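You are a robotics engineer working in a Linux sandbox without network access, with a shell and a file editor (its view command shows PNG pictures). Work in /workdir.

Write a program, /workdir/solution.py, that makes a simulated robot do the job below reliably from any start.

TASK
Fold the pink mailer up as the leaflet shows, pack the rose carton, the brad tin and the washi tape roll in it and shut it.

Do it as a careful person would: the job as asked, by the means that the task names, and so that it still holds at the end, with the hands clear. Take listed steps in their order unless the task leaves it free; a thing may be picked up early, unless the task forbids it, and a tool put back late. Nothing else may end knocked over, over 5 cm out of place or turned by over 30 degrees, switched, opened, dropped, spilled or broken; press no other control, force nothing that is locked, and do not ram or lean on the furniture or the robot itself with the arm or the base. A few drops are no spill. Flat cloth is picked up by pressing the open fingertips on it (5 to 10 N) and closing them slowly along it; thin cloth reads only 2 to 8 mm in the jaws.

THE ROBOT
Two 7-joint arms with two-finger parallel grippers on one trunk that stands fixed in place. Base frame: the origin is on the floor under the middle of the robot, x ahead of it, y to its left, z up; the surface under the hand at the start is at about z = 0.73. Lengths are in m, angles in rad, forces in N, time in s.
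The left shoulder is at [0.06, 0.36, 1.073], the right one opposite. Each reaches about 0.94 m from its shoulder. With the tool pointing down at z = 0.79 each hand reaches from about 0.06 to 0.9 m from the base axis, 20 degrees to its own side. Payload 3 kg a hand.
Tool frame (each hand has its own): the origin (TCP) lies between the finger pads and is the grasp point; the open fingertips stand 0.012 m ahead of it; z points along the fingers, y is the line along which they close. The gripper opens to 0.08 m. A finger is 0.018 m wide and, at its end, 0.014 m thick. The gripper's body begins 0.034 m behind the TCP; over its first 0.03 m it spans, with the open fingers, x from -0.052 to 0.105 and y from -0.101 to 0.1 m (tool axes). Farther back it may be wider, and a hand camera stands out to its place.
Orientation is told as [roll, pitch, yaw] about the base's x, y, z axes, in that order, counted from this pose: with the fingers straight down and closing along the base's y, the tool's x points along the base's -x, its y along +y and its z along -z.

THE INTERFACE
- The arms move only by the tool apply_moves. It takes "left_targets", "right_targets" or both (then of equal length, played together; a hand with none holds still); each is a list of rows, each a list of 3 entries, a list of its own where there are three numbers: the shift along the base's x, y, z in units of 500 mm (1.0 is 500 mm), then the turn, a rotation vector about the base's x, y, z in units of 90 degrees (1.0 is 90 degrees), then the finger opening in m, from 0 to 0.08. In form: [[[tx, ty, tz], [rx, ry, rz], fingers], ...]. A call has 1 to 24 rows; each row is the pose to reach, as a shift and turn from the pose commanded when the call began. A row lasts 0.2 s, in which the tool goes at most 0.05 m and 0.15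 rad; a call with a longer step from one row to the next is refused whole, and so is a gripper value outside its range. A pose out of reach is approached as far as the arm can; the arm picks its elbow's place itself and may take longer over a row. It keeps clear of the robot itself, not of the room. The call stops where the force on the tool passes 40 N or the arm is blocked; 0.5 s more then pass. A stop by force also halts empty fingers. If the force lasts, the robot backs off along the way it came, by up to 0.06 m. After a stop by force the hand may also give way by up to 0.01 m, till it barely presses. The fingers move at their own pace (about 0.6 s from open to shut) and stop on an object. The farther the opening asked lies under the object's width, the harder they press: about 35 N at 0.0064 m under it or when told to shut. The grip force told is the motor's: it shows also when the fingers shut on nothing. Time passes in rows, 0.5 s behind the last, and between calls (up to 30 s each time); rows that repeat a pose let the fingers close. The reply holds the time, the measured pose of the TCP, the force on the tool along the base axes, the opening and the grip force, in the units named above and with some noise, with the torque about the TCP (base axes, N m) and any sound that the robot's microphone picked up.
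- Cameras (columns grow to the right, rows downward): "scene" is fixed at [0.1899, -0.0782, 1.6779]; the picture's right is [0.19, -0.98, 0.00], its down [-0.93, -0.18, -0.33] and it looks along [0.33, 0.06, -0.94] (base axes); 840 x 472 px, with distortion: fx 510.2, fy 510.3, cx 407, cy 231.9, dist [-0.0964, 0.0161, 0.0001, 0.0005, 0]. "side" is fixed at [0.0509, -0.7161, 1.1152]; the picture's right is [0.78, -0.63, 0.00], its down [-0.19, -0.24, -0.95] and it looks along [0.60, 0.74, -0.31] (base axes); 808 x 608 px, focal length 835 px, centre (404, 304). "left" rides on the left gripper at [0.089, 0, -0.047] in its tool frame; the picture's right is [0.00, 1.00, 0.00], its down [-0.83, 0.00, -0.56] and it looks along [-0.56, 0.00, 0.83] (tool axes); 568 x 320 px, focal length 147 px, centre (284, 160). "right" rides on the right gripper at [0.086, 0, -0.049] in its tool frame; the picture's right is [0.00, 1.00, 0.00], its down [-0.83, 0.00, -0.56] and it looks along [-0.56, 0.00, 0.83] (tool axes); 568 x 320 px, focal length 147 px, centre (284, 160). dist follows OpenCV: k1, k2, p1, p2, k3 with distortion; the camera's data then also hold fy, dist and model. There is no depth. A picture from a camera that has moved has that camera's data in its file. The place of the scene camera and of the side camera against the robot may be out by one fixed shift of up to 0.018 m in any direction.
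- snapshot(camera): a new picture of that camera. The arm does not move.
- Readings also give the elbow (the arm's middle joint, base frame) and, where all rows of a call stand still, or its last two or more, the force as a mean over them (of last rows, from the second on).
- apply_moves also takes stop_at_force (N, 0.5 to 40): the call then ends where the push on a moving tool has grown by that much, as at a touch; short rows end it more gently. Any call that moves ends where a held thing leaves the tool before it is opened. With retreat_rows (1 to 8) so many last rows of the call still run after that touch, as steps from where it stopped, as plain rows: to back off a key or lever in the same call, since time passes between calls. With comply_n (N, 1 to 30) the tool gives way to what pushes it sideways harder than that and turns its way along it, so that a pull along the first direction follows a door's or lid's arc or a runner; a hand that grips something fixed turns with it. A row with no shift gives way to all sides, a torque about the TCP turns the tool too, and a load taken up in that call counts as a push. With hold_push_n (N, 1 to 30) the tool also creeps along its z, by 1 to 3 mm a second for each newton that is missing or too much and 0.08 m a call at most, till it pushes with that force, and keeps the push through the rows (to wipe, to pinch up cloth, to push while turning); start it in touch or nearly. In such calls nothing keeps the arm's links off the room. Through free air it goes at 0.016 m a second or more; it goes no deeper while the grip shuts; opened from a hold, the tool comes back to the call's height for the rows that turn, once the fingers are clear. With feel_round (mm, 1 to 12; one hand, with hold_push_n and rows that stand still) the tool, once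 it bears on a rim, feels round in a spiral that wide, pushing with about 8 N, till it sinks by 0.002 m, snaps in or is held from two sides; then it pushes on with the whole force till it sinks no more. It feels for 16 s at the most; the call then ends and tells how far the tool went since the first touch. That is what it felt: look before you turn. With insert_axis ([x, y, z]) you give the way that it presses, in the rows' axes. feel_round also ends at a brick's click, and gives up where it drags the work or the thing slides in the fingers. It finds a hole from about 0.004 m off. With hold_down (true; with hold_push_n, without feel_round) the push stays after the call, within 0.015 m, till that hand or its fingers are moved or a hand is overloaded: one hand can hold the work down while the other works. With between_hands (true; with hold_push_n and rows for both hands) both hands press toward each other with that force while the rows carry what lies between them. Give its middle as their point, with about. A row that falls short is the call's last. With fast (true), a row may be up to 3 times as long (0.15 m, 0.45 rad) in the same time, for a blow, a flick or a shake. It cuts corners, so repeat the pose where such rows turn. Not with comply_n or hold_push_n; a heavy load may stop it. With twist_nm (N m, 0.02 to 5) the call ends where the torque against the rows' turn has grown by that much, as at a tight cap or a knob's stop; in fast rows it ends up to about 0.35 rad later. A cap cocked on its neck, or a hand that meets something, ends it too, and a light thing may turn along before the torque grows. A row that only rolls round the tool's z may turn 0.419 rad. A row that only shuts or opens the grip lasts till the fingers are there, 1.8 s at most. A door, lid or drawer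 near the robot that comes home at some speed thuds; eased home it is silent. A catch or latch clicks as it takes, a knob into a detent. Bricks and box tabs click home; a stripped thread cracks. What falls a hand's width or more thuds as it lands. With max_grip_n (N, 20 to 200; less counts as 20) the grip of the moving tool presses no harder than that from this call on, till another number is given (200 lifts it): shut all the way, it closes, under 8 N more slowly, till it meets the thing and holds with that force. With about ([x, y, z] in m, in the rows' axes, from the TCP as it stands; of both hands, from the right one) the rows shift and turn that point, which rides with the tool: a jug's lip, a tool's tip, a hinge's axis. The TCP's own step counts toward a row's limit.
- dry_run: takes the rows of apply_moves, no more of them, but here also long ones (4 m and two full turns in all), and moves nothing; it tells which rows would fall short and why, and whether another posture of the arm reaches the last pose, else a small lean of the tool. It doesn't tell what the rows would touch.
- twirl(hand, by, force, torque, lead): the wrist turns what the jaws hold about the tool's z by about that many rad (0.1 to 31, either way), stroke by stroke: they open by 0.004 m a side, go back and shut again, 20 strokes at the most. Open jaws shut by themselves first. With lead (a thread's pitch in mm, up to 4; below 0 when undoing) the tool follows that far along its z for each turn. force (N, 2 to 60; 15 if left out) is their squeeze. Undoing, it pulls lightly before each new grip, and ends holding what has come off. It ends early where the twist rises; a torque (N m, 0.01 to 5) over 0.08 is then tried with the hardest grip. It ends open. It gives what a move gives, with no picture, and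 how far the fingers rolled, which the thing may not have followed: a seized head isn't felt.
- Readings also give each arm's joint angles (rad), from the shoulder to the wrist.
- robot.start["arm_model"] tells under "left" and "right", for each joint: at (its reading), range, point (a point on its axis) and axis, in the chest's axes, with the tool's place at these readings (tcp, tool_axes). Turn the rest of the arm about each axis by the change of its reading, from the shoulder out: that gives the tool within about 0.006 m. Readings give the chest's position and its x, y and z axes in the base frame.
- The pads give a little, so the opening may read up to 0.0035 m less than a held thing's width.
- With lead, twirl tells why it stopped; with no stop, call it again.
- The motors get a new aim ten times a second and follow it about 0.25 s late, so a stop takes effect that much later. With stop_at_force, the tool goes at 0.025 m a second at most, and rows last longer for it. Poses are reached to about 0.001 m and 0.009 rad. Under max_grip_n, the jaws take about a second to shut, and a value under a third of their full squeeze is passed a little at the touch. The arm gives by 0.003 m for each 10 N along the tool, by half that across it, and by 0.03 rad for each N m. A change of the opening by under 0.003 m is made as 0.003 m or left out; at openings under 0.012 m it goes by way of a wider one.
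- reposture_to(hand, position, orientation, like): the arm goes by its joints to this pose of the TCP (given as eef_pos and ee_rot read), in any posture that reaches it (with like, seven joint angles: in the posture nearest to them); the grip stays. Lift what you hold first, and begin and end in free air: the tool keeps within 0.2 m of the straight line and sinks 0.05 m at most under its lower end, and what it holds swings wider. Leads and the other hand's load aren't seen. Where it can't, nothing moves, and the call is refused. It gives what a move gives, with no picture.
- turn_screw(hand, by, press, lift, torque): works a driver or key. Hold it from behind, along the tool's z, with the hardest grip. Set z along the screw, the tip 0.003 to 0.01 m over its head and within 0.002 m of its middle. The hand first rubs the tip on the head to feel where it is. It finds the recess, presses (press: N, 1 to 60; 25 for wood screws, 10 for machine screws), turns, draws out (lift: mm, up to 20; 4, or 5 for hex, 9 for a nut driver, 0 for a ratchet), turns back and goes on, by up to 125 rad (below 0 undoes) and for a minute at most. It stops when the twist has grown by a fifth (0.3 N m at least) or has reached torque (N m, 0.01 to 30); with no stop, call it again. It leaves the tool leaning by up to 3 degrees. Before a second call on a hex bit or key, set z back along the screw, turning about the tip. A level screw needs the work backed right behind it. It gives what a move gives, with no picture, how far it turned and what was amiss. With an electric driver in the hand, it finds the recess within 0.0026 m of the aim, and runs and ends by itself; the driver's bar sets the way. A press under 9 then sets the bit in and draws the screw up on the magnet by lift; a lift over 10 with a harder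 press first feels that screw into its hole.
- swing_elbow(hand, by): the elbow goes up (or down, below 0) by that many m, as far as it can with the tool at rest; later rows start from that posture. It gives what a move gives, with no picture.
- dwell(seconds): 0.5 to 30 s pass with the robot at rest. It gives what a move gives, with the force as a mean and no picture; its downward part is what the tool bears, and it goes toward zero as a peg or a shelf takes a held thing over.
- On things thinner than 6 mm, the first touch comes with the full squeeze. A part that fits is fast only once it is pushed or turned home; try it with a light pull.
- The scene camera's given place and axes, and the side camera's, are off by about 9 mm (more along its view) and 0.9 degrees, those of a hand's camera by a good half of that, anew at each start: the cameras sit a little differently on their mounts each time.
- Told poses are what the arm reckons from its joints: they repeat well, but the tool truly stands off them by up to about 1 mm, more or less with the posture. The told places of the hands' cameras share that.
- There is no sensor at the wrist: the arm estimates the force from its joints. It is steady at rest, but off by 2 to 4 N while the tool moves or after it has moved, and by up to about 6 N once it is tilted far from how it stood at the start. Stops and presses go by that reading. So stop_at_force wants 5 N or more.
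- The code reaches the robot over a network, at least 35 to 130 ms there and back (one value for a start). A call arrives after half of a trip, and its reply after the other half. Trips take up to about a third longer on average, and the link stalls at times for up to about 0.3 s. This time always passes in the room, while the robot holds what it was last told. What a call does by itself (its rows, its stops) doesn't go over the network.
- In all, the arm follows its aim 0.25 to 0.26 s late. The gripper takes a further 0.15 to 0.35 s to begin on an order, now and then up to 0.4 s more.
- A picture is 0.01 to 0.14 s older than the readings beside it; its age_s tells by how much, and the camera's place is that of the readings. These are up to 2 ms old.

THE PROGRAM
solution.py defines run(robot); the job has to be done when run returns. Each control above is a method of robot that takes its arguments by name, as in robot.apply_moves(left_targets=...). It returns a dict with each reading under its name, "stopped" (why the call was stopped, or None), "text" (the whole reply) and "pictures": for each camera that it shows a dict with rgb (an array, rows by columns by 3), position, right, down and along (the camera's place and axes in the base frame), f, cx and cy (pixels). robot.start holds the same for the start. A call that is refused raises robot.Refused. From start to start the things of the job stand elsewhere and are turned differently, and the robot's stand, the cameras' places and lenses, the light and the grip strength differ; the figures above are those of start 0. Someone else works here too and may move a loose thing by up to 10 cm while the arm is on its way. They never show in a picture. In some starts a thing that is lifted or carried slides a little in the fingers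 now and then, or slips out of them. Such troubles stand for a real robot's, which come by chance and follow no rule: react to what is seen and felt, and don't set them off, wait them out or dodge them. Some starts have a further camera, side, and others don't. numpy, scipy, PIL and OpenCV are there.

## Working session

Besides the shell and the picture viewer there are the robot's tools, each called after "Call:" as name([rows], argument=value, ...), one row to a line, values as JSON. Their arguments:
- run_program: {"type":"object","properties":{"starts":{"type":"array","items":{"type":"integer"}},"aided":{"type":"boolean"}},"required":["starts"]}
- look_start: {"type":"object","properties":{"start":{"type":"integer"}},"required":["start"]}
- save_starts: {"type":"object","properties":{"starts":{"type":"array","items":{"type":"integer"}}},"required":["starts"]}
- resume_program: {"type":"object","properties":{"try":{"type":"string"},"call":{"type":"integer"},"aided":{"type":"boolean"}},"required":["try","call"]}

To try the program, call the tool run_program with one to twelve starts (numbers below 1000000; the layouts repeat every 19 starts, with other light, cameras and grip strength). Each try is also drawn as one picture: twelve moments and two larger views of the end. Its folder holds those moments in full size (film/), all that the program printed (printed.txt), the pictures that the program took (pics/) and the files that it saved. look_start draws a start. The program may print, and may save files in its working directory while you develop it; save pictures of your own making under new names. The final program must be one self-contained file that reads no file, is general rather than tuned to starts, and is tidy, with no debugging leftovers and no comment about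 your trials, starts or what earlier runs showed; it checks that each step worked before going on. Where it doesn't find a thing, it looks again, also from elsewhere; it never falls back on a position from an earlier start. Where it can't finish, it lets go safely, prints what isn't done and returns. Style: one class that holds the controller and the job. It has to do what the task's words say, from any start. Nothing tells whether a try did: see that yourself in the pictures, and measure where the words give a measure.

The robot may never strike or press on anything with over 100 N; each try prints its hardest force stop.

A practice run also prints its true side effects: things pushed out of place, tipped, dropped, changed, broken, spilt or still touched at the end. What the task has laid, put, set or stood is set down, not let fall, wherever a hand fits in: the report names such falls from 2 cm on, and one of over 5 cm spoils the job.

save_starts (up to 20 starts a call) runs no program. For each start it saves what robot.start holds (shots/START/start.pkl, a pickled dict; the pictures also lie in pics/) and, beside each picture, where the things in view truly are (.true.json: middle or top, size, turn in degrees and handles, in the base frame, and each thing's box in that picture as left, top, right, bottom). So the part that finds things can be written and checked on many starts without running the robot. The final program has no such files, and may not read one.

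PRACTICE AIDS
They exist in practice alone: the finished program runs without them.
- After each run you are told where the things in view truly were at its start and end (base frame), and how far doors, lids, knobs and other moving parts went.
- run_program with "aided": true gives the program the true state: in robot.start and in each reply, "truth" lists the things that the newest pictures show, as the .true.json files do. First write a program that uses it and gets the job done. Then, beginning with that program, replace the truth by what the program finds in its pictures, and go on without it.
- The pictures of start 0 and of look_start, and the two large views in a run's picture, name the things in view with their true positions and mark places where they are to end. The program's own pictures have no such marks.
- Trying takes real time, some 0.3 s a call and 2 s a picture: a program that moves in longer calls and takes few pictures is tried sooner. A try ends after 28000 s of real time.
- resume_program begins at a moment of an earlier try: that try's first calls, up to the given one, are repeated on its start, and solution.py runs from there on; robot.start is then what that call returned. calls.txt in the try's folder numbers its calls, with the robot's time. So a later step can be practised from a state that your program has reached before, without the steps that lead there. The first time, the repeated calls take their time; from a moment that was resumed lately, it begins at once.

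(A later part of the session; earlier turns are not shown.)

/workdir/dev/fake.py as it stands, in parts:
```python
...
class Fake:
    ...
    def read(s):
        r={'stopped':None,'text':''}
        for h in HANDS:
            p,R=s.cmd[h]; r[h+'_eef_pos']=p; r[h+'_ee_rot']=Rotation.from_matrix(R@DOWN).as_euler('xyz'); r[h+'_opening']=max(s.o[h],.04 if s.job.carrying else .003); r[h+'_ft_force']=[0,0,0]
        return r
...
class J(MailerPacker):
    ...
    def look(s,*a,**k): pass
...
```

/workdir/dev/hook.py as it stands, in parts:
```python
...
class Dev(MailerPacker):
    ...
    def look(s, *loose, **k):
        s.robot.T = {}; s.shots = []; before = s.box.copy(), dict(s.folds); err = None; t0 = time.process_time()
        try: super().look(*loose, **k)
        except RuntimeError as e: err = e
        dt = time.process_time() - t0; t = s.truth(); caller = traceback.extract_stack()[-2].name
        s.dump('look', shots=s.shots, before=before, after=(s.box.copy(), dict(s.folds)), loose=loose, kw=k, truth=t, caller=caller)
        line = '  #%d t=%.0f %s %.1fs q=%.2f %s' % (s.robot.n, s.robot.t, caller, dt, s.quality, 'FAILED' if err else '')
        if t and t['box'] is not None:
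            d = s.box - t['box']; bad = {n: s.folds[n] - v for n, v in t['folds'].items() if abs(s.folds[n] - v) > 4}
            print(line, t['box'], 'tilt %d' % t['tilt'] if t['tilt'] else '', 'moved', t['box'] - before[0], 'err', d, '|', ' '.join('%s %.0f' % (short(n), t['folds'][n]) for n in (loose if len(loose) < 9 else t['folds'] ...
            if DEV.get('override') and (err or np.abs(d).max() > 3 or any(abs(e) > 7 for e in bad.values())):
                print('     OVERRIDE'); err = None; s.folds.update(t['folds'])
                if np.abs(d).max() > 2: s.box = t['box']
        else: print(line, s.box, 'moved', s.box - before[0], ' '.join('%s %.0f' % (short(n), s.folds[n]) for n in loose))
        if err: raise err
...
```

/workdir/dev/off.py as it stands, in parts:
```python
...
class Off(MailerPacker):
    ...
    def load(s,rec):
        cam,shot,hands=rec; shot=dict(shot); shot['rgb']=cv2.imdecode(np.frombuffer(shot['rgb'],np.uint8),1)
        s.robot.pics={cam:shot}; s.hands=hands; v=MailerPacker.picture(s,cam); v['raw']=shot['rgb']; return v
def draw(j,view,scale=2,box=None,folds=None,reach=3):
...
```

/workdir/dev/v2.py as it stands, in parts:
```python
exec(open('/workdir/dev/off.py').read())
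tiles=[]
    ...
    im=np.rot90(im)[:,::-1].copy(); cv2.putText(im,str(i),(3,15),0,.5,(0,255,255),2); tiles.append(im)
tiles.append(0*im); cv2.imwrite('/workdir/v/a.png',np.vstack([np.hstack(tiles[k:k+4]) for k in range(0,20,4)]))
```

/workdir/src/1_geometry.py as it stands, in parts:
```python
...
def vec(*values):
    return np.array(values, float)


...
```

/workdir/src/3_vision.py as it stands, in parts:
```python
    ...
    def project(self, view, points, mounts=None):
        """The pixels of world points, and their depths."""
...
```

Call:
resume_program(try="054_start5", call=65, aided=true)

```text
start 5: the program ran to its end; ended at 485 s after 267 calls; force stops 0; side effects: none; picture: runs/055_start5/film.png
truly, at the start (base frame, m): pink mailer middle [0.463, -0.127, 0.731], turned -36.0 degrees; rose carton middle [0.619, 0.23, 0.746], turned -84.0 degrees; pink mailer inside top [0.465, -0.124, 0.733], turned -36.0 degrees; brad tin middle [0.529, 0.231, 0.746], turned -90.0 degrees; washi tape roll middle [0.439, 0.231, 0.746], turned -90.0 degrees; small project board middle [0.529, 0.231, 0.733], turned -90.0 degrees; pink mailer right wall top middle [0.576, -0.209, 0.731], turned to -0.0 degrees (shut 90.0, open 0.0); pink mailer right outer wall middle [0.552, -0.192, 0.731], turned to -0.0 degrees (shut 90.0, open 0.0); pink mailer right inner wall middle [0.599, -0.227, 0.731], turned to -0.0 degrees (shut 90.0, open 0.0); pink mailer right back ear middle [0.591, -0.125, 0.731], turned to 0.0 degrees (shut 90.0, open 0.0); pink mailer right front ear middle [0.5, -0.249, 0.731], turned to -0.0 degrees (shut 90.0, open 0.0); pink mailer front wall middle [0.417, -0.19, 0.731], turned to 0.0 degrees (shut 90.0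, open 0.0); pink mailer back wall middle [0.509, -0.064, 0.731], turned to -0.0 degrees (shut 90.0, open 0.0); pink mailer tuck flap middle [0.597, 0.056, 0.731], turned to -0.0 degrees (shut 90.0, open 0.0); pink mailer right lid wing middle [0.628, -0.055, 0.731], turned to 0.0 degrees (shut 90.0, open 0.0); pink mailer lid middle [0.554, -0.002, 0.731], turned to -0.0 degrees (shut 90.0, open 0.0)
truly, at the end (base frame, m): pink mailer middle [0.481, -0.066, 0.731], turned -87.0 degrees; rose carton middle [0.605, 0.195, 0.746], turned -73.0 degrees; pink mailer inside top [0.485, -0.066, 0.733], turned -87.0 degrees; brad tin middle [0.529, 0.231, 0.746], turned -90.0 degrees; washi tape roll middle [0.439, 0.231, 0.746], turned -90.0 degrees; pink mailer left wall top middle [0.477, 0.014, 0.785], turned to 89.7 degrees (shut 90.0, open 0.0); pink mailer lid middle [0.561, -0.062, 0.827], turned to -30.1 degrees (shut 90.0, open 0.0); pink mailer left inner wall middle [0.477, 0.01, 0.759], turned to 89.6 degrees (shut 90.0, open 0.0); pink mailer left lid wing middle [0.558, 0.029, 0.827], turned to -1.3 degrees (shut 90.0, open 0.0); pink mailer left outer wall middle [0.477, 0.018, 0.758], turned to 89.4 degrees (shut 90.0, open 0.0); pink mailer left back ear middle [0.507, 0.016, 0.758], turned to 89.4 degrees (shut 90.0, open 0.0); pink mailer back wall middle [0.533, -0.063, 0.758], turned to 87.6 degrees (shut 90.0, open 0.0); pink mailer left front ear middle [0.447, 0.013, 0.757], turned to 89.4 degrees (shut 90.0, open 0.0); pink mailer front wall middle [0.428, -0.068, 0.758], turned to 88.3 degrees (shut 90.0, open 0.0); pink mailer tuck flap middle [0.6, -0.06, 0.888], turned to 1.2 degrees (shut 90.0, open 0.0); pink mailer right inner wall middle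 [0.485, -0.156, 0.784], turned to 63.1 degrees (shut 90.0, open 0.0)
truly, parts that move: pink mailer right wall top turns from 90 (shut) to 0 (open) degrees: -0 at the start, -0 to 98.8 on the way, 55.1 at the end; pink mailer right outer wall turns from 90 (shut) to 0 (open) degrees: -0 at the start, -0 to 95.6 on the way, 50.7 at the end; pink mailer right inner wall turns from 90 (shut) to 0 (open) degrees: -0 at the start, -0 to 107.5 on the way, 63.1 at the end; pink mailer right back ear turns from 90 (shut) to 0 (open) degrees: 0 at the start, -19.1 to 107.1 on the way, 84.2 at the end; pink mailer right front ear turns from 90 (shut) to 0 (open) degrees: -0 at the start, -1 to 111.5 on the way, 84.9 at the end; pink mailer front wall turns from 90 (shut) to 0 (open) degrees: 0 at the start, 0 to 105.1 on the way, 88.3 at the end; pink mailer back wall turns from 90 (shut) to 0 (open) degrees: -0 at the start, -0 to 143.6 on the way, 87.6 at the end; pink mailer tuck flap turns from 90 (shut) to 0 (open) degrees: -0 at the start, -0 to 3.9 on the way, 1.2 at the end
 err [-2.7  1.6 -0.3] | Lout 40 Ltop 1 | Lout 40+6 Ltop 1-10
     OVERRIDE
== #190 t=310 raise the right wall
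  #199 t=322 hold_front 0.2s q=0.77  [ 498. -127.  -90.]  moved [0. 0. 0.] err [-0.3  0.4  0.1] | fro 68 | 
  #206 t=328 carry 0.1s q=0.73  [495. -61. -90.]  moved [ 0. -1.  0.] err [-1.3 -1.1 -0.1] |  | 
  #222 t=351 raise_side 0.2s q=0.75  [495. -61. -90.]  moved [1.3 1.1 0.1] err [-0.8 -1.6  0. ] | Rout 41 Rtop 1 | Rout 41+7 Rtop 1-10
     OVERRIDE
== #222 t=351 roll the right wall in
  #226 t=352 carry 0.1s q=0.67  [495. -61. -90.]  moved [ 0.8  1.6 -0. ] err [-0.9 -1.6 -0. ] |  | 
  #238 t=369 square_walls 0.1s q=0.67  [495. -59. -90.]  moved [0.9 3.6 0. ] err [1.1 0.2 0.1] |  | RFear 102+4 RBear 100+7
   #245 force [14.  3.] [roll_side_in:1020 square_walls:987]
  #266 t=411 roll_side_in 0.2s q=0.84  [495. -60. -90.]  moved [-1.1 -1.2 -0.1] err [ 0.3  1.7 -0.1] | Rout 90 Rtop 70 Rinn 107 | LBear 74+16 Rinn 107-17
     OVERRIDE
== #266 t=411 roll the left wall in
  #271 t=414 hold_front 0.2s q=0.74  [495. -60. -90.]  moved [-0.3 -1.7  0.1] err [ 0.5  2.7 -0.1] | fro 87 | 
  #278 t=420 carry 0.1s q=0.61  [ 495. -127.  -90.]  moved [ 0. -2. -0.] err [-0.6 -0.3  0. ] |  | LFear 80+9
     OVERRIDE
   #284 STOP stopped in row 16 (left hand): the held thing left the tool; the commanded pose is now the measured one [roll_side_in:1021]
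   #285 STOP stopped in row 17 (left hand): the held thing left the tool; the commanded pose is now the measured one [roll_side_in:1021]
   #289 heard: click
  #303 t=459 roll_side_in 0.2s q=0.64  [ 495. -127.  -90.]  moved [ 0.6  0.3 -0. ] err [-0.6 -0.8  0.2] | Lout 89 Ltop 90 Linn 90 | Lout 89-15 Rtop 64+7 Rinn 81+25
     OVERRIDE
  #307 t=460 carry 0.1s q=0.69  [480. -58. -90.]  moved [0. 2. 0.] err [-0.5  2.9  0.1] |  | Rout 86-5
== #310 t=467 pack the rose carton
  #315 spot 480 {'roll': [0.5, 0.2, 90.0], 'carton': [-0.0, -0.8, 179.0], 'tin': [0.0, -0.8, 90.0]} missing []
  #320 spot 150 {'carton': [-0.1, -0.4, 179.0], 'tin': [82.8, 48.4, 90.0]} missing []
     OVERRIDE
   #325 STOP stopped in row 3 (left hand): the held thing left the tool; the commanded pose is now the measured one [pack:1080]
  #329 t=484 pack 0.2s q=0.73  [481. -66. -87.]  moved [  1.5 -10.9   2.9] err [ 0.8 -0.3 -0.3] |  | Rinn 63+18
     OVERRIDE
pack the rose carton: the rose carton is not in the jaws
   peek trouble #332 [-0.8  0.3  0.3] 0 fro 88 bac 88 lid -30 LFear 89 LBear 89 Lout 89 Ltop 90 Linn 90 Rinn 63 [1. 0. 0.] [0. 1. 1.]
dev end
```

```bash
cd /workdir; cat runs/055_start5/printed.txt | cut -c1-260 | head -60; cat runs/055_start5/calls.txt | sed -n 236,266p | tr '\n' ';'
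```

```text
== #65 t=0 raise the back wall
  #72 t=107 raise_back 0.1s q=0.86  [ 475.  -60. -180.]  moved [ 1.  -0.2  0.6] err [-1.5 -1.1 -0.4] |  | 
   #75 z [4.9, 170.1] [[-1.0, 2.0, 12.0], [0.0, -1.0, 0.0]]
   #76 z [4.9, 170.2] [[-2.0, 3.0, 14.0], [0.0, -1.0, 0.0]]
   #77 z [4.9, 170.2] [[-2.0, 3.0, 17.0], [0.0, -1.0, 0.0]]
   #78 z [4.8, 170.2] [[-2.0, 4.0, 19.0], [0.0, -1.0, 0.0]]
   #79 z [4.8, 0.5] [[-2.0, 4.0, 19.0], [0.0, -0.0, 6.0]]
   #80 z [4.8, 0.6] [[-2.0, 4.0, 19.0], [1.0, -2.0, 1.0]]
   #81 z [4.8, 127.3] [[-2.0, 4.0, 19.0], [1.0, -0.0, 1.0]]
   #82 z [4.8, 150.2] [[-2.0, 4.0, 19.0], [0.0, 1.0, 0.0]]
   #83 z [4.8, 217.7] [[-2.0, 4.0, 19.0], [0.0, 1.0, -0.0]]
  #86 t=130 watch_lid 0.2s q=0.88  [ 475.  -61. -180.]  moved [1.5 0.1 0.4] err [-0.9 -0.9 -0.8] | bac -0 | fro 68-4
   #87 z [4.8, 25.3] [[-3.0, 4.0, 20.0], [0.0, 1.0, 1.0]]
   #88 z [4.8, 2.4] [[-3.0, 5.0, 21.0], [0.0, -2.0, 0.0]]
   #89 z [4.8, 125.9] [[-2.0, 4.0, 19.0], [0.0, -0.0, -1.0]]
   #90 z [4.8, 157.9] [[-2.0, 3.0, 19.0], [1.0, -1.0, 2.0]]
   #91 z [4.8, 184.6] [[-2.0, 3.0, 19.0], [1.0, 1.0, 1.0]]
   #92 z [4.9, 218.2] [[-2.0, 2.0, 19.0], [0.0, 1.0, -0.0]]
  #95 t=147 watch_lid 0.2s q=0.83  [ 475.  -61. -180.]  moved [0.9 0.9 0.8] err [-1.3 -1.1 -0.9] | bac 31 lid 18 | fro 68-4 lid 18+10
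     OVERRIDE
   #96 z [4.9, 152.7] [[-2.0, 1.0, 19.0], [2.0, 0.0, -0.0]]
   #97 z [4.9, 153.1] [[-2.0, 1.0, 19.0], [2.0, 0.0, -1.0]]
   #98 z [4.9, 68.4] [[-2.0, 2.0, 19.0], [2.0, 1.0, -1.0]]
   #99 z [4.9, 68.5] [[-2.0, 1.0, 18.0], [0.0, 2.0, -0.0]]
  #113 t=182 raise_back 0.2s q=0.86  [ 475.  -60. -180.]  moved [1.3 2.1 0.9] err [-1.1 -0.7 -0.4] | bac 69 lid -24 | bac 69+4 lid -24-5 LBear -6+6 RBear -6+6
== #113 t=182 fold the right ears in
  #118 t=188 hold_front 0.1s q=0.79  [ 475.  -60. -180.]  moved [1.1 0.7 0.4] err [ 0.8  0.8 -0.2] | fro 68 | LBear -6+6
  #125 t=198 carry 0.1s q=0.71  [496. -60. -90.]  moved [ 1.  0. -0.] err [-1.2  0.   0.5] |  | LBear -6+6
  #139 t=231 fold_ears 0.2s q=0.69  [496. -60. -90.]  moved [ 1.2 -0.  -0.5] err [-1.1  0.7  0.3] | RFear 70 RBear 65 | LBear -6+6 RBear 65-5
== #139 t=231 fold the left ears in
  #148 t=244 hold_front 0.2s q=0.79  [496. -61. -90.]  moved [ 1.1 -1.7 -0.3] err [-1.7  1.6  0. ] | fro 68 | RBear 65-4
  #155 t=251 carry 0.1s q=0.74  [ 495. -131.  -90.]  moved [ 0. -1.  0.] err [-2.9  1.2 -0.4] |  | RBear 65-4
  #169 t=284 fold_ears 0.2s q=0.76  [ 495. -132.  -90.]  moved [ 2.9 -2.2  0.4] err [-2.7  2.1 -0.4] | LFear 68 LBear 63 | 
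== #169 t=284 raise the left wall
  #174 t=287 carry 0.1s q=0.73  [ 497. -127.  -90.]  moved [ 2. -2.  0.] err [-1.8  1.4 -0.1] |  | 
  #190 t=310 raise_side 0.2s q=0.73  [ 498. -127.  -90.]  moved [ 2.8 -1.4  0.1] err [-2.7  1.6 -0.3] | Lout 40 Ltop 1 | Lout 40+6 Ltop 1-10
     OVERRIDE
== #190 t=310 raise the right wall
  #199 t=322 hold_front 0.2s q=0.77  [ 498. -127.  -90.]  moved [0. 0. 0.] err [-0.3  0.4  0.1] | fro 68 | 
  #206 t=328 carry 0.1s q=0.73  [495. -61. -90.]  moved [ 0. -1.  0.] err [-1.3 -1.1 -0.1] |  | 
  #222 t=351 raise_side 0.2s q=0.75  [495. -61. -90.]  moved [1.3 1.1 0.1] err [-0.8 -1.6  0. ] | Rout 41 Rtop 1 | Rout 41+7 Rtop 1-10
     OVERRIDE
== #222 t=351 roll the right wall in
  #226 t=352 carry 0.1s q=0.67  [495. -61. -90.]  moved [ 0.8  1.6 -0. ] err [-0.9 -1.6 -0. ] |  | 
  #238 t=369 square_walls 0.1s q=0.67  [495. -59. -90.]  moved [0.9 3.6 0. ] err [1.1 0.2 0.1] |  | RFear 102+4 RBear 100+7
   #245 force [14.  3.] [roll_side_in:1020 square_walls:987]
  #266 t=411 roll_side_in 0.2s q=0.84  [495. -60. -90.]  moved [-1.1 -1.2 -0.1] err [ 0.3  1.7 -0.1] | Rout 90 Rtop 70 Rinn 107 | LBear 74+16 Rinn 107-17
     OVERRIDE
== #266 t=411 roll the left wall in
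  #271 t=414 hold_front 0.2s q=0.74  [495. -60. -90.]  moved [-0.3 -1.7  0.1] err [ 0.5  2.7 -0.1] | fro 87 | 
  #278 t=420 carry 0.1s q=0.61  [ 495. -127.  -90.]  moved [ 0. -2. -0.] err [-0.6 -0.3  0. ] |  | LFear 80+9
     OVERRIDE
   #284 STOP stopped in row 16 (left hand): the held thing left the tool; the commanded pose is now the measured one [roll_side_in:1021]
   #285 STOP stopped in row 17 (left hand): the held thing left the tool; the commanded pose is now the measured one [roll_side_in:1021]
   #289 heard: click
  #303 t=459 roll_side_in 0.2s q=0.64  [ 495. -127.  -90.]  moved [ 0.6  0.3 -0. ] err [-0.6 -0.8  0.2] | Lout 89 Ltop 90 Linn 90 | Lout 89-15 Rtop 64+7 Rinn 81+25
     OVERRIDE
  #307 t=460 carry 0.1s q=0.69  [480. -58. -90.]  moved [0. 2. 0.] err [-0.5  2.9  0.1] |  | Rout 86-5
== #310 t=467 pack the rose carton
  #315 spot 480 {'roll': [0.5, 0.2, 90.0], 'carton': [-0.0, -0.8, 179.0], 'tin': [0.0, -0.8, 90.0]} missing []
236 369.5 s snapshot;237 369.6 s snapshot;238 369.8 s snapshot;239 373.0 s apply_moves;240 373.8 s apply_moves;241 374.6 s apply_moves;242 375.4 s apply_moves;243 376.2 s apply_moves;244 379.2 s apply_moves;245 381.0 s apply_moves;246 384.8 s apply_moves;247 390.2 s apply_moves;248 391.0 s apply_moves;249 391.8 s apply_moves;250 392.6 s apply_moves;251 393.4 s apply_moves;252 395.4 s apply_moves;253 396.2 s apply_moves;254 397.0 s apply_moves;255 398.2 s apply_moves;256 399.6 s apply_moves;257 401.1 s apply_moves;258 402.1 s apply_moves;259 403.5 s reposture_to;260 405.4 s apply_moves;261 406.5 s apply_moves;262 409.4 s reposture_to;263 410.9 s apply_moves;264 411.0 s snapshot;265 411.1 s snapshot;266 411.4 s snapshot;
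```

View /workdir/runs/055_start5/film.png

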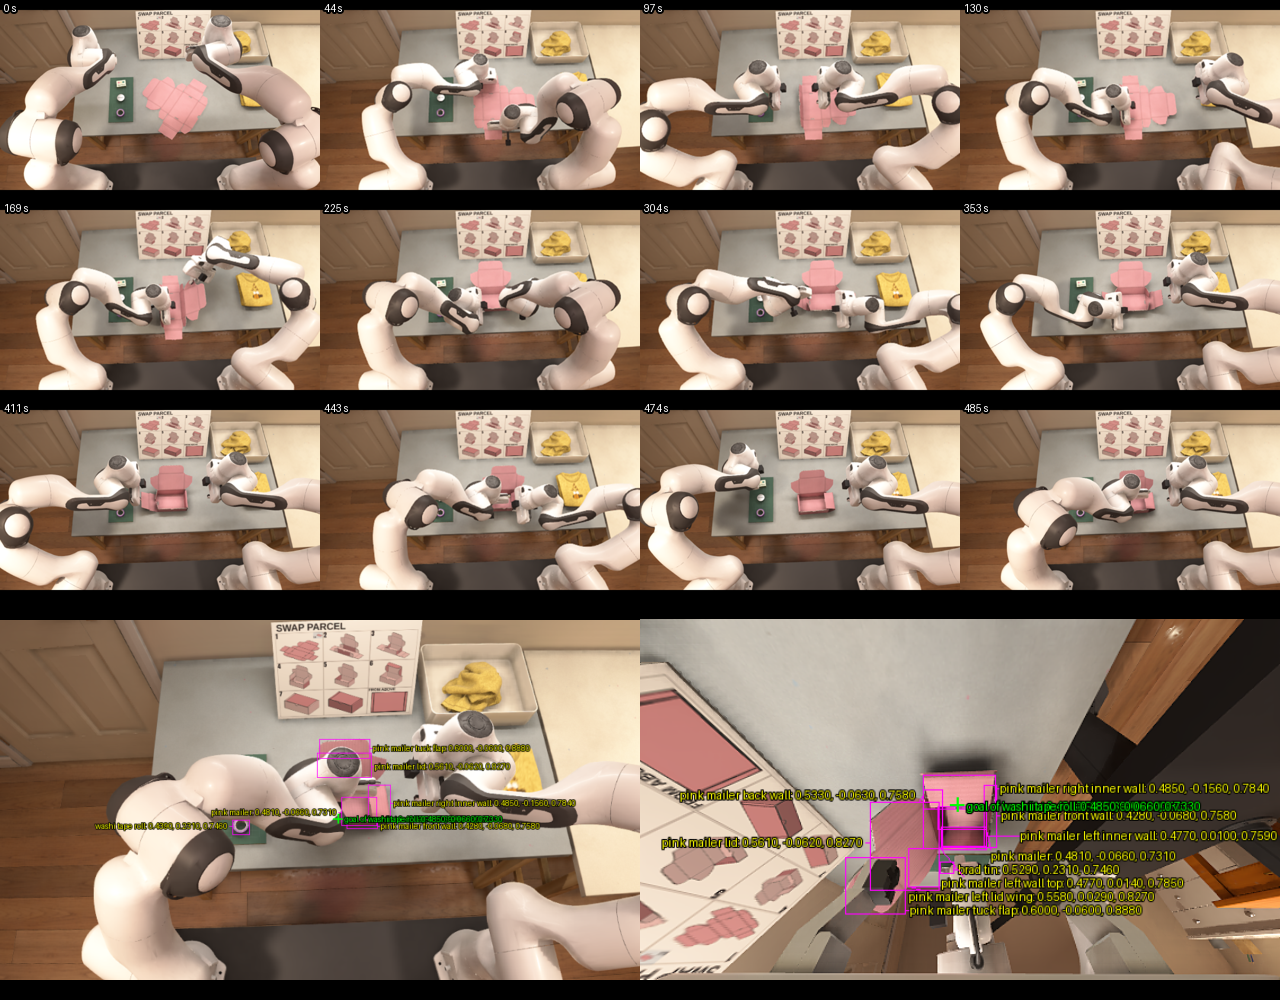

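```bash
cd /workdir; grep -h -A12 "^A248" runs/033*/printed.txt | cut -c1-200; grep -h -A10 "^A248" runs/029*/printed.txt | cut -c1-200;  grep -h -A10 "^A248" runs/028*/printed.txt | cut -c1-200
```

```text
A248 [88.3, 81.5, 79.1, 85.7, 89.2, 89.2, 89.3] [0.494, -0.059, 0.731] -90.0 [-0.  1.  2.] [ 2.  3. 15.] 0.024 0.7598
   STOP stopped in row 10 (right hand): the held thing left the tool; the commanded pose is now the measured one
A270 [89.7, 77.4, 102.9, 85.6, 89.3, 89.2, 89.5] [0.494, -0.059, 0.732] -90.0 [ 2.  2. -0.] [ 1.  0. 14.] 0.0096 0.7602
       ['heard: click']
down8 [89.6, 81.2, 99.2, 86.1, 89.3, 89.2, 89.4] [0.494, -0.06, 0.731] -90.0 [0. 3. 4.] [ 1.  0. 13.] 0.0096 0.7533
down12 [89.6, 83.6, 96.8, 86.1, 89.3, 89.2, 89.4] [0.494, -0.06, 0.731] -90.0 [-0.  2. 12.] [ 1.  1. 13.] 0.0096 0.7529
down14 [89.5, 90.3, 90.0, 86.1, 89.3, 89.2, 89.4] [0.494, -0.06, 0.731] -90.0 [-2.  0. 17.] [ 1.  1. 13.] 0.0096 0.7521
down16 [89.5, 90.5, 89.8, 86.1, 89.3, 89.2, 89.4] [0.494, -0.06, 0.731] -90.0 [-3. -1. 21.] [ 1.  1. 13.] 0.0096 0.7521
up [89.5, 89.6, 89.6, 86.3, 89.4, 89.2, 89.4] [0.494, -0.06, 0.731] -90.0 [-1.  2. -1.] [ 1.  2. 14.] 0.0295 0.9102
alone [89.4, 89.6, 89.6, 87.0, 89.2, 89.2, 89.4] [0.495, -0.061, 0.731] -90.0 [ 1. -1.  0.] [ 6. -1. -1.] 0.0295 0.9097
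post right [-1.21  0.99  1.27  2.62 -1.28  0.46 -0.46] [-1.2   0.96  1.26  2.63 -1.25  0.42 -0.47] err 0.0005  t=374
post left [-0.98  0.67  1.15  2.56 -0.67  0.3   0.71] [-0.97  0.65  1.14  2.57 -0.61  0.28  0.66] err 0.0004  t=381
B60 [72.1, 2.3, 1.7, 87.7, 89.1, 87.3, 87.8] [0.494, -0.061, 0.732] -90.0 [ 2.  0. -1.] [-0. -2. 10.] 0.0516 0.8118
--
A248 [90.3, 98.9, 58.5, 88.0, 88.4, 89.8, 89.8] [0.495, -0.061, 0.731] -90.0 [-0.  1.  2.] [-1.  1.  0.] 0.024 0.7617
   STOP stopped in row 11 (left hand): the held thing left the tool; the commanded pose is now the measured one
   STOP stopped in row 1 (left hand): the held thing left the tool; the commanded pose is now the measured one
A270 [89.7, 76.4, 103.9, 88.1, 88.4, 89.8, 89.5] [0.494, -0.061, 0.732] -90.0 [-0.  0.  1.] [0. 1. 0.] 0.0096 0.761
down8 [90.4, 78.9, 101.5, 88.1, 88.5, 89.8, 89.8] [0.494, -0.061, 0.732] -90.0 [-5.  5. 21.] [1. 1. 0.] 0.0094 0.7606
       ['heard: click']
down12 [90.4, 79.9, 100.5, 88.4, 88.5, 89.8, 89.8] [0.494, -0.062, 0.732] -90.0 [-6.  6. 30.] [2. 0. 0.] 0.0094 0.7604
up [89.5, 83.1, 96.1, 89.0, 88.7, 89.8, 89.4] [0.494, -0.061, 0.732] -90.0 [ 2. -0. -1.] [ 0. -2.  0.] 0.0305 0.9092
end t=417 {'left outer wall': 89.5, 'left wall top': 83.1, 'left inner wall': 96.1, 'right outer wall': 89.4, 'right wall top': 89.6, 'right inner wall': 89.6, 'back wall': 89.1, 'front wall': 88.9, '
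A248 [90.4, 98.8, 58.5, 65.3, 87.5] [0.498, -0.061, 0.731] -91.0 [ 0.  2. -1.] [ 4. -1. 16.] 0.0242 0.7615
   STOP stopped in row 2 (left hand): the held thing left the tool; the commanded pose is now the measured one
   STOP stopped in row 2 (left hand): the held thing left the tool; the commanded pose is now the measured one
A270 [89.6, 77.2, 101.8, 65.3, 87.7] [0.498, -0.06, 0.732] -91.0 [ 0.  0. -1.] [ 4. -0. 14.] 0.0094 0.7609
       ['heard: click']
down6 [90.0, 80.4, 100.0, 65.3, 88.0] [0.498, -0.06, 0.731] -91.0 [-0.  3.  4.] [ 4. -1. 14.] 0.0096 0.7553
down8 [90.0, 81.2, 99.2, 65.3, 88.0] [0.498, -0.06, 0.731] -91.0 [1. 3. 6.] [ 4. -2. 14.] 0.0096 0.754
down10 [90.2, 82.2, 97.9, 65.3, 88.0] [0.498, -0.06, 0.731] -91.0 [ 0.  5. 10.] [ 4. -1. 14.] 0.0098 0.7538
down12 [90.1, 89.7, 90.1, 65.3, 88.0] [0.498, -0.06, 0.731] -91.0 [-0.  5. 14.] [ 4. -2. 14.] 0.0101 0.753
down14 [90.3, 89.9, 89.5, 65.3, 88.0] [0.498, -0.06, 0.731] -91.0 [-1.  6. 18.] [ 4. -2. 14.] 0.0103 0.753
down16 [90.4, 90.1, 89.2, 65.3, 88.0] [0.498, -0.06, 0.731] -91.0 [-4.  6. 23.] [ 4. -2. 14.] 0.0103 0.753
--
A248 [0.2, 157.1, 6.4, 88.6, 88.3] [0.496, -0.058, 0.732] -90.0 [-1. -1.  3.] [ 3.  0. -3.] 0.0235 0.7607
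A270 [-0.1, 156.8, 6.4, 88.6, 88.3] [0.495, -0.059, 0.732] -90.0 [ 0. -1.  6.] [ 3. -1. -2.] 0.0103 0.7618
down6 [-0.0, 156.8, 6.7, 88.6, 88.4] [0.495, -0.059, 0.732] -90.0 [-3. -3. 21.] [ 4. -1. -3.] 0.0103 0.7612
down8 [-0.1, 155.7, 8.5, 88.6, 88.4] [0.495, -0.059, 0.732] -90.0 [-4. -4. 26.] [ 5. -1. -4.] 0.0106 0.7608
down10 [-0.1, 153.8, 11.1, 88.6, 88.4] [0.495, -0.059, 0.732] -90.0 [-5. -4. 29.] [ 5. -2. -4.] 0.0108 0.7604
down12 [-0.1, 151.5, 14.3, 88.6, 88.4] [0.495, -0.059, 0.731] -90.0 [-7. -4. 35.] [ 5. -1. -2.] 0.011 0.7599
up [-0.1, 94.0, 6.3, 88.6, 88.3] [0.495, -0.058, 0.732] -90.0 [1. 1. 0.] [ 2.  1. -2.] 0.03 0.9101
end t=364 {'left outer wall': 89.4, 'left wall top': 90.5, 'left inner wall': 88.7, 'right outer wall': 5.6, 'right wall top': 94.0, 'right inner wall': 6.3, 'back wall': 88.6, 'front wall': 88.3, 'li
A248 [89.5, 98.3, 60.4, 88.8, 90.6, 72.0, 72.8] [0.494, -0.061, 0.731] -89.0 [ 1.  1. -1.] [-0. -1.  4.] 0.024 0.7942
A256 [89.1, 85.1, 79.9, 88.7, 90.4, 72.4, 73.2] [0.494, -0.061, 0.731] -89.0 [1. 1. 1.] [ 0. -1.  4.] 0.0202 0.7942
   STOP stopped in row 2 (left hand): the held thing left the tool; the commanded pose is now the measured one
A263 [89.6, 70.4, 106.2, 88.7, 89.8, 70.1, 73.4] [0.494, -0.062, 0.731] -89.0 [ 1.  1. -1.] [ 0.  1. -0.] 0.0144 0.7945
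A270 [89.9, 71.1, 109.0, 88.7, 89.6, 70.1, 71.7] [0.494, -0.061, 0.732] -89.0 [ 2.  1. -2.] [ 0.  2. -0.] 0.0096 0.7945
sq [89.9, 71.1, 109.0, 88.7, 89.6, 70.1, 71.7] [0.494, -0.061, 0.732] -89.0 [ 2.  2. -1.] [ 0.  2. -0.] 0.0094 0.7945
down2 [89.9, 72.1, 108.1, 88.7, 89.6, 70.1, 71.7] [0.494, -0.061, 0.731] -89.0 [1. 3. 4.] [ 0.  2. -0.] 0.0094 0.7945
down4 [90.0, 76.0, 104.3, 88.7, 89.5, 70.1, 71.7] [0.494, -0.061, 0.731] -89.0 [0. 3. 5.] [ 0.  1. -1.] 0.0096 0.7945
down6 [89.9, 77.8, 102.6, 88.7, 89.5, 70.1, 71.7] [0.494, -0.061, 0.731] -89.0 [-1.  4.  4.] [ 0.  1. -0.] 0.0096 0.7945
up [89.9, 78.1, 102.6, 82.3, 89.6, 70.1, 70.4] [0.493, -0.06, 0.731] -89.0 [-1.  2. -4.] [-1.  0.  2.] 0.0295 0.7945
alone [89.5, 78.1, 100.9, 82.3, 89.5, 70.1, 70.4] [0.493, -0.06, 0.731] -89.0 [ 0.  1. -2.] [ 1.  0. -1.] 0.0295 0.9061
```

```bash
cd /workdir; cat > dev/replay.py <<'E'
"""python3 dev/replay.py GLOB... [draw]  -> rerun look() on saved pictures"""
exec(open('/workdir/dev/off.py').read())
def short(n): return ''.join(w[0].upper() for w in n.split()[:-1]) + n.split()[-1][:3]
class R(Off):
    def picture(s,c): return s.views[c]
    def fit_model(s,*a,**k): s.q=super().fit_model(*a,**k); return s.q
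files=sorted(f for a in sys.argv[1:] if '*' in a or a.endswith('pkl') for f in glob.glob('/workdir/runs/'+a)); ims=[]; E=[]
for f in files:
    d=pickle.load(open(f,'rb')); j=R(); j.mounts=d['mounts']; j.views={r[0]:j.load(r) for r in d['shots']}
    j.box,j.folds=d['before'][0].copy(),dict(d['before'][1]); t=d['truth']; t0=time.time()
    for k,v in d.get('extra',{}).items(): setattr(j,k,v)
    try: j.look(*d['loose'],**d['kw']); ok=''
    except RuntimeError: ok='FAILED'
    if t and t['box'] is not None:
        e=j.box-t['box']; E.append(e); bad={n:j.folds[n]-v for n,v in t['folds'].items() if abs(j.folds[n]-v)>4}
        if 'quiet' not in sys.argv or ok or np.abs(e).max()>2.5 or any(abs(x)>7 for x in bad.values()):
            print(f[14:17],f[-8:-4],'%-13s'%d['caller'],'q %.2f'%j.q,ok,e,' '.join('%s %.0f%+.0f'%(short(n),t['folds'][n],x) for n,x in bad.items()))
    else: print(f[14:17],f[-8:-4],'%-13s'%d['caller'],'q %.2f'%j.q,ok,j.box,' '.join('%s %.0f'%(short(n),j.folds[n]) for n in d['loose']))
    if 'truth' in sys.argv: j.box=t['box']; j.folds.update(t['folds'])
    if 'draw' in sys.argv:
        row=[]
        for v in j.views.values():
            im=draw(j,v,3); c=np.clip(j.project(v,vec(*j.box[:2],40))[0]*3,(400,300),(568*3-400,320*3-300)).astype(int); im=im[c[1]-300:c[1]+300,c[0]-400:c[0]+400].copy()
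            cv2.putText(im,f[-8:-4]+' '+d['caller'],(5,20),0,.7,(0,255,255),2); row.append(im)
        ims.append(np.hstack(row[:2]))
if E: print('n',len(E),'rms',np.sqrt(np.mean(np.square(E),0)).round(2).tolist(),'mean',np.mean(E,0).round(2).tolist())
if ims: cv2.imwrite('/workdir/v/a.png',np.vstack(ims))
E
python3 dev/replay.py '055*/look_0095.pkl' '055*/look_0169.pkl' draw truth
```

```text
055 0095 watch_lid     q 0.83  [-1.3 -1.1 -0.9] fro 68-4 lid 18+10
055 0169 fold_ears     q 0.76  [-2.7  2.1 -0.4] 
n 2 rms [2.12, 1.67, 0.69] mean [-2.0, 0.51, -0.65]
```

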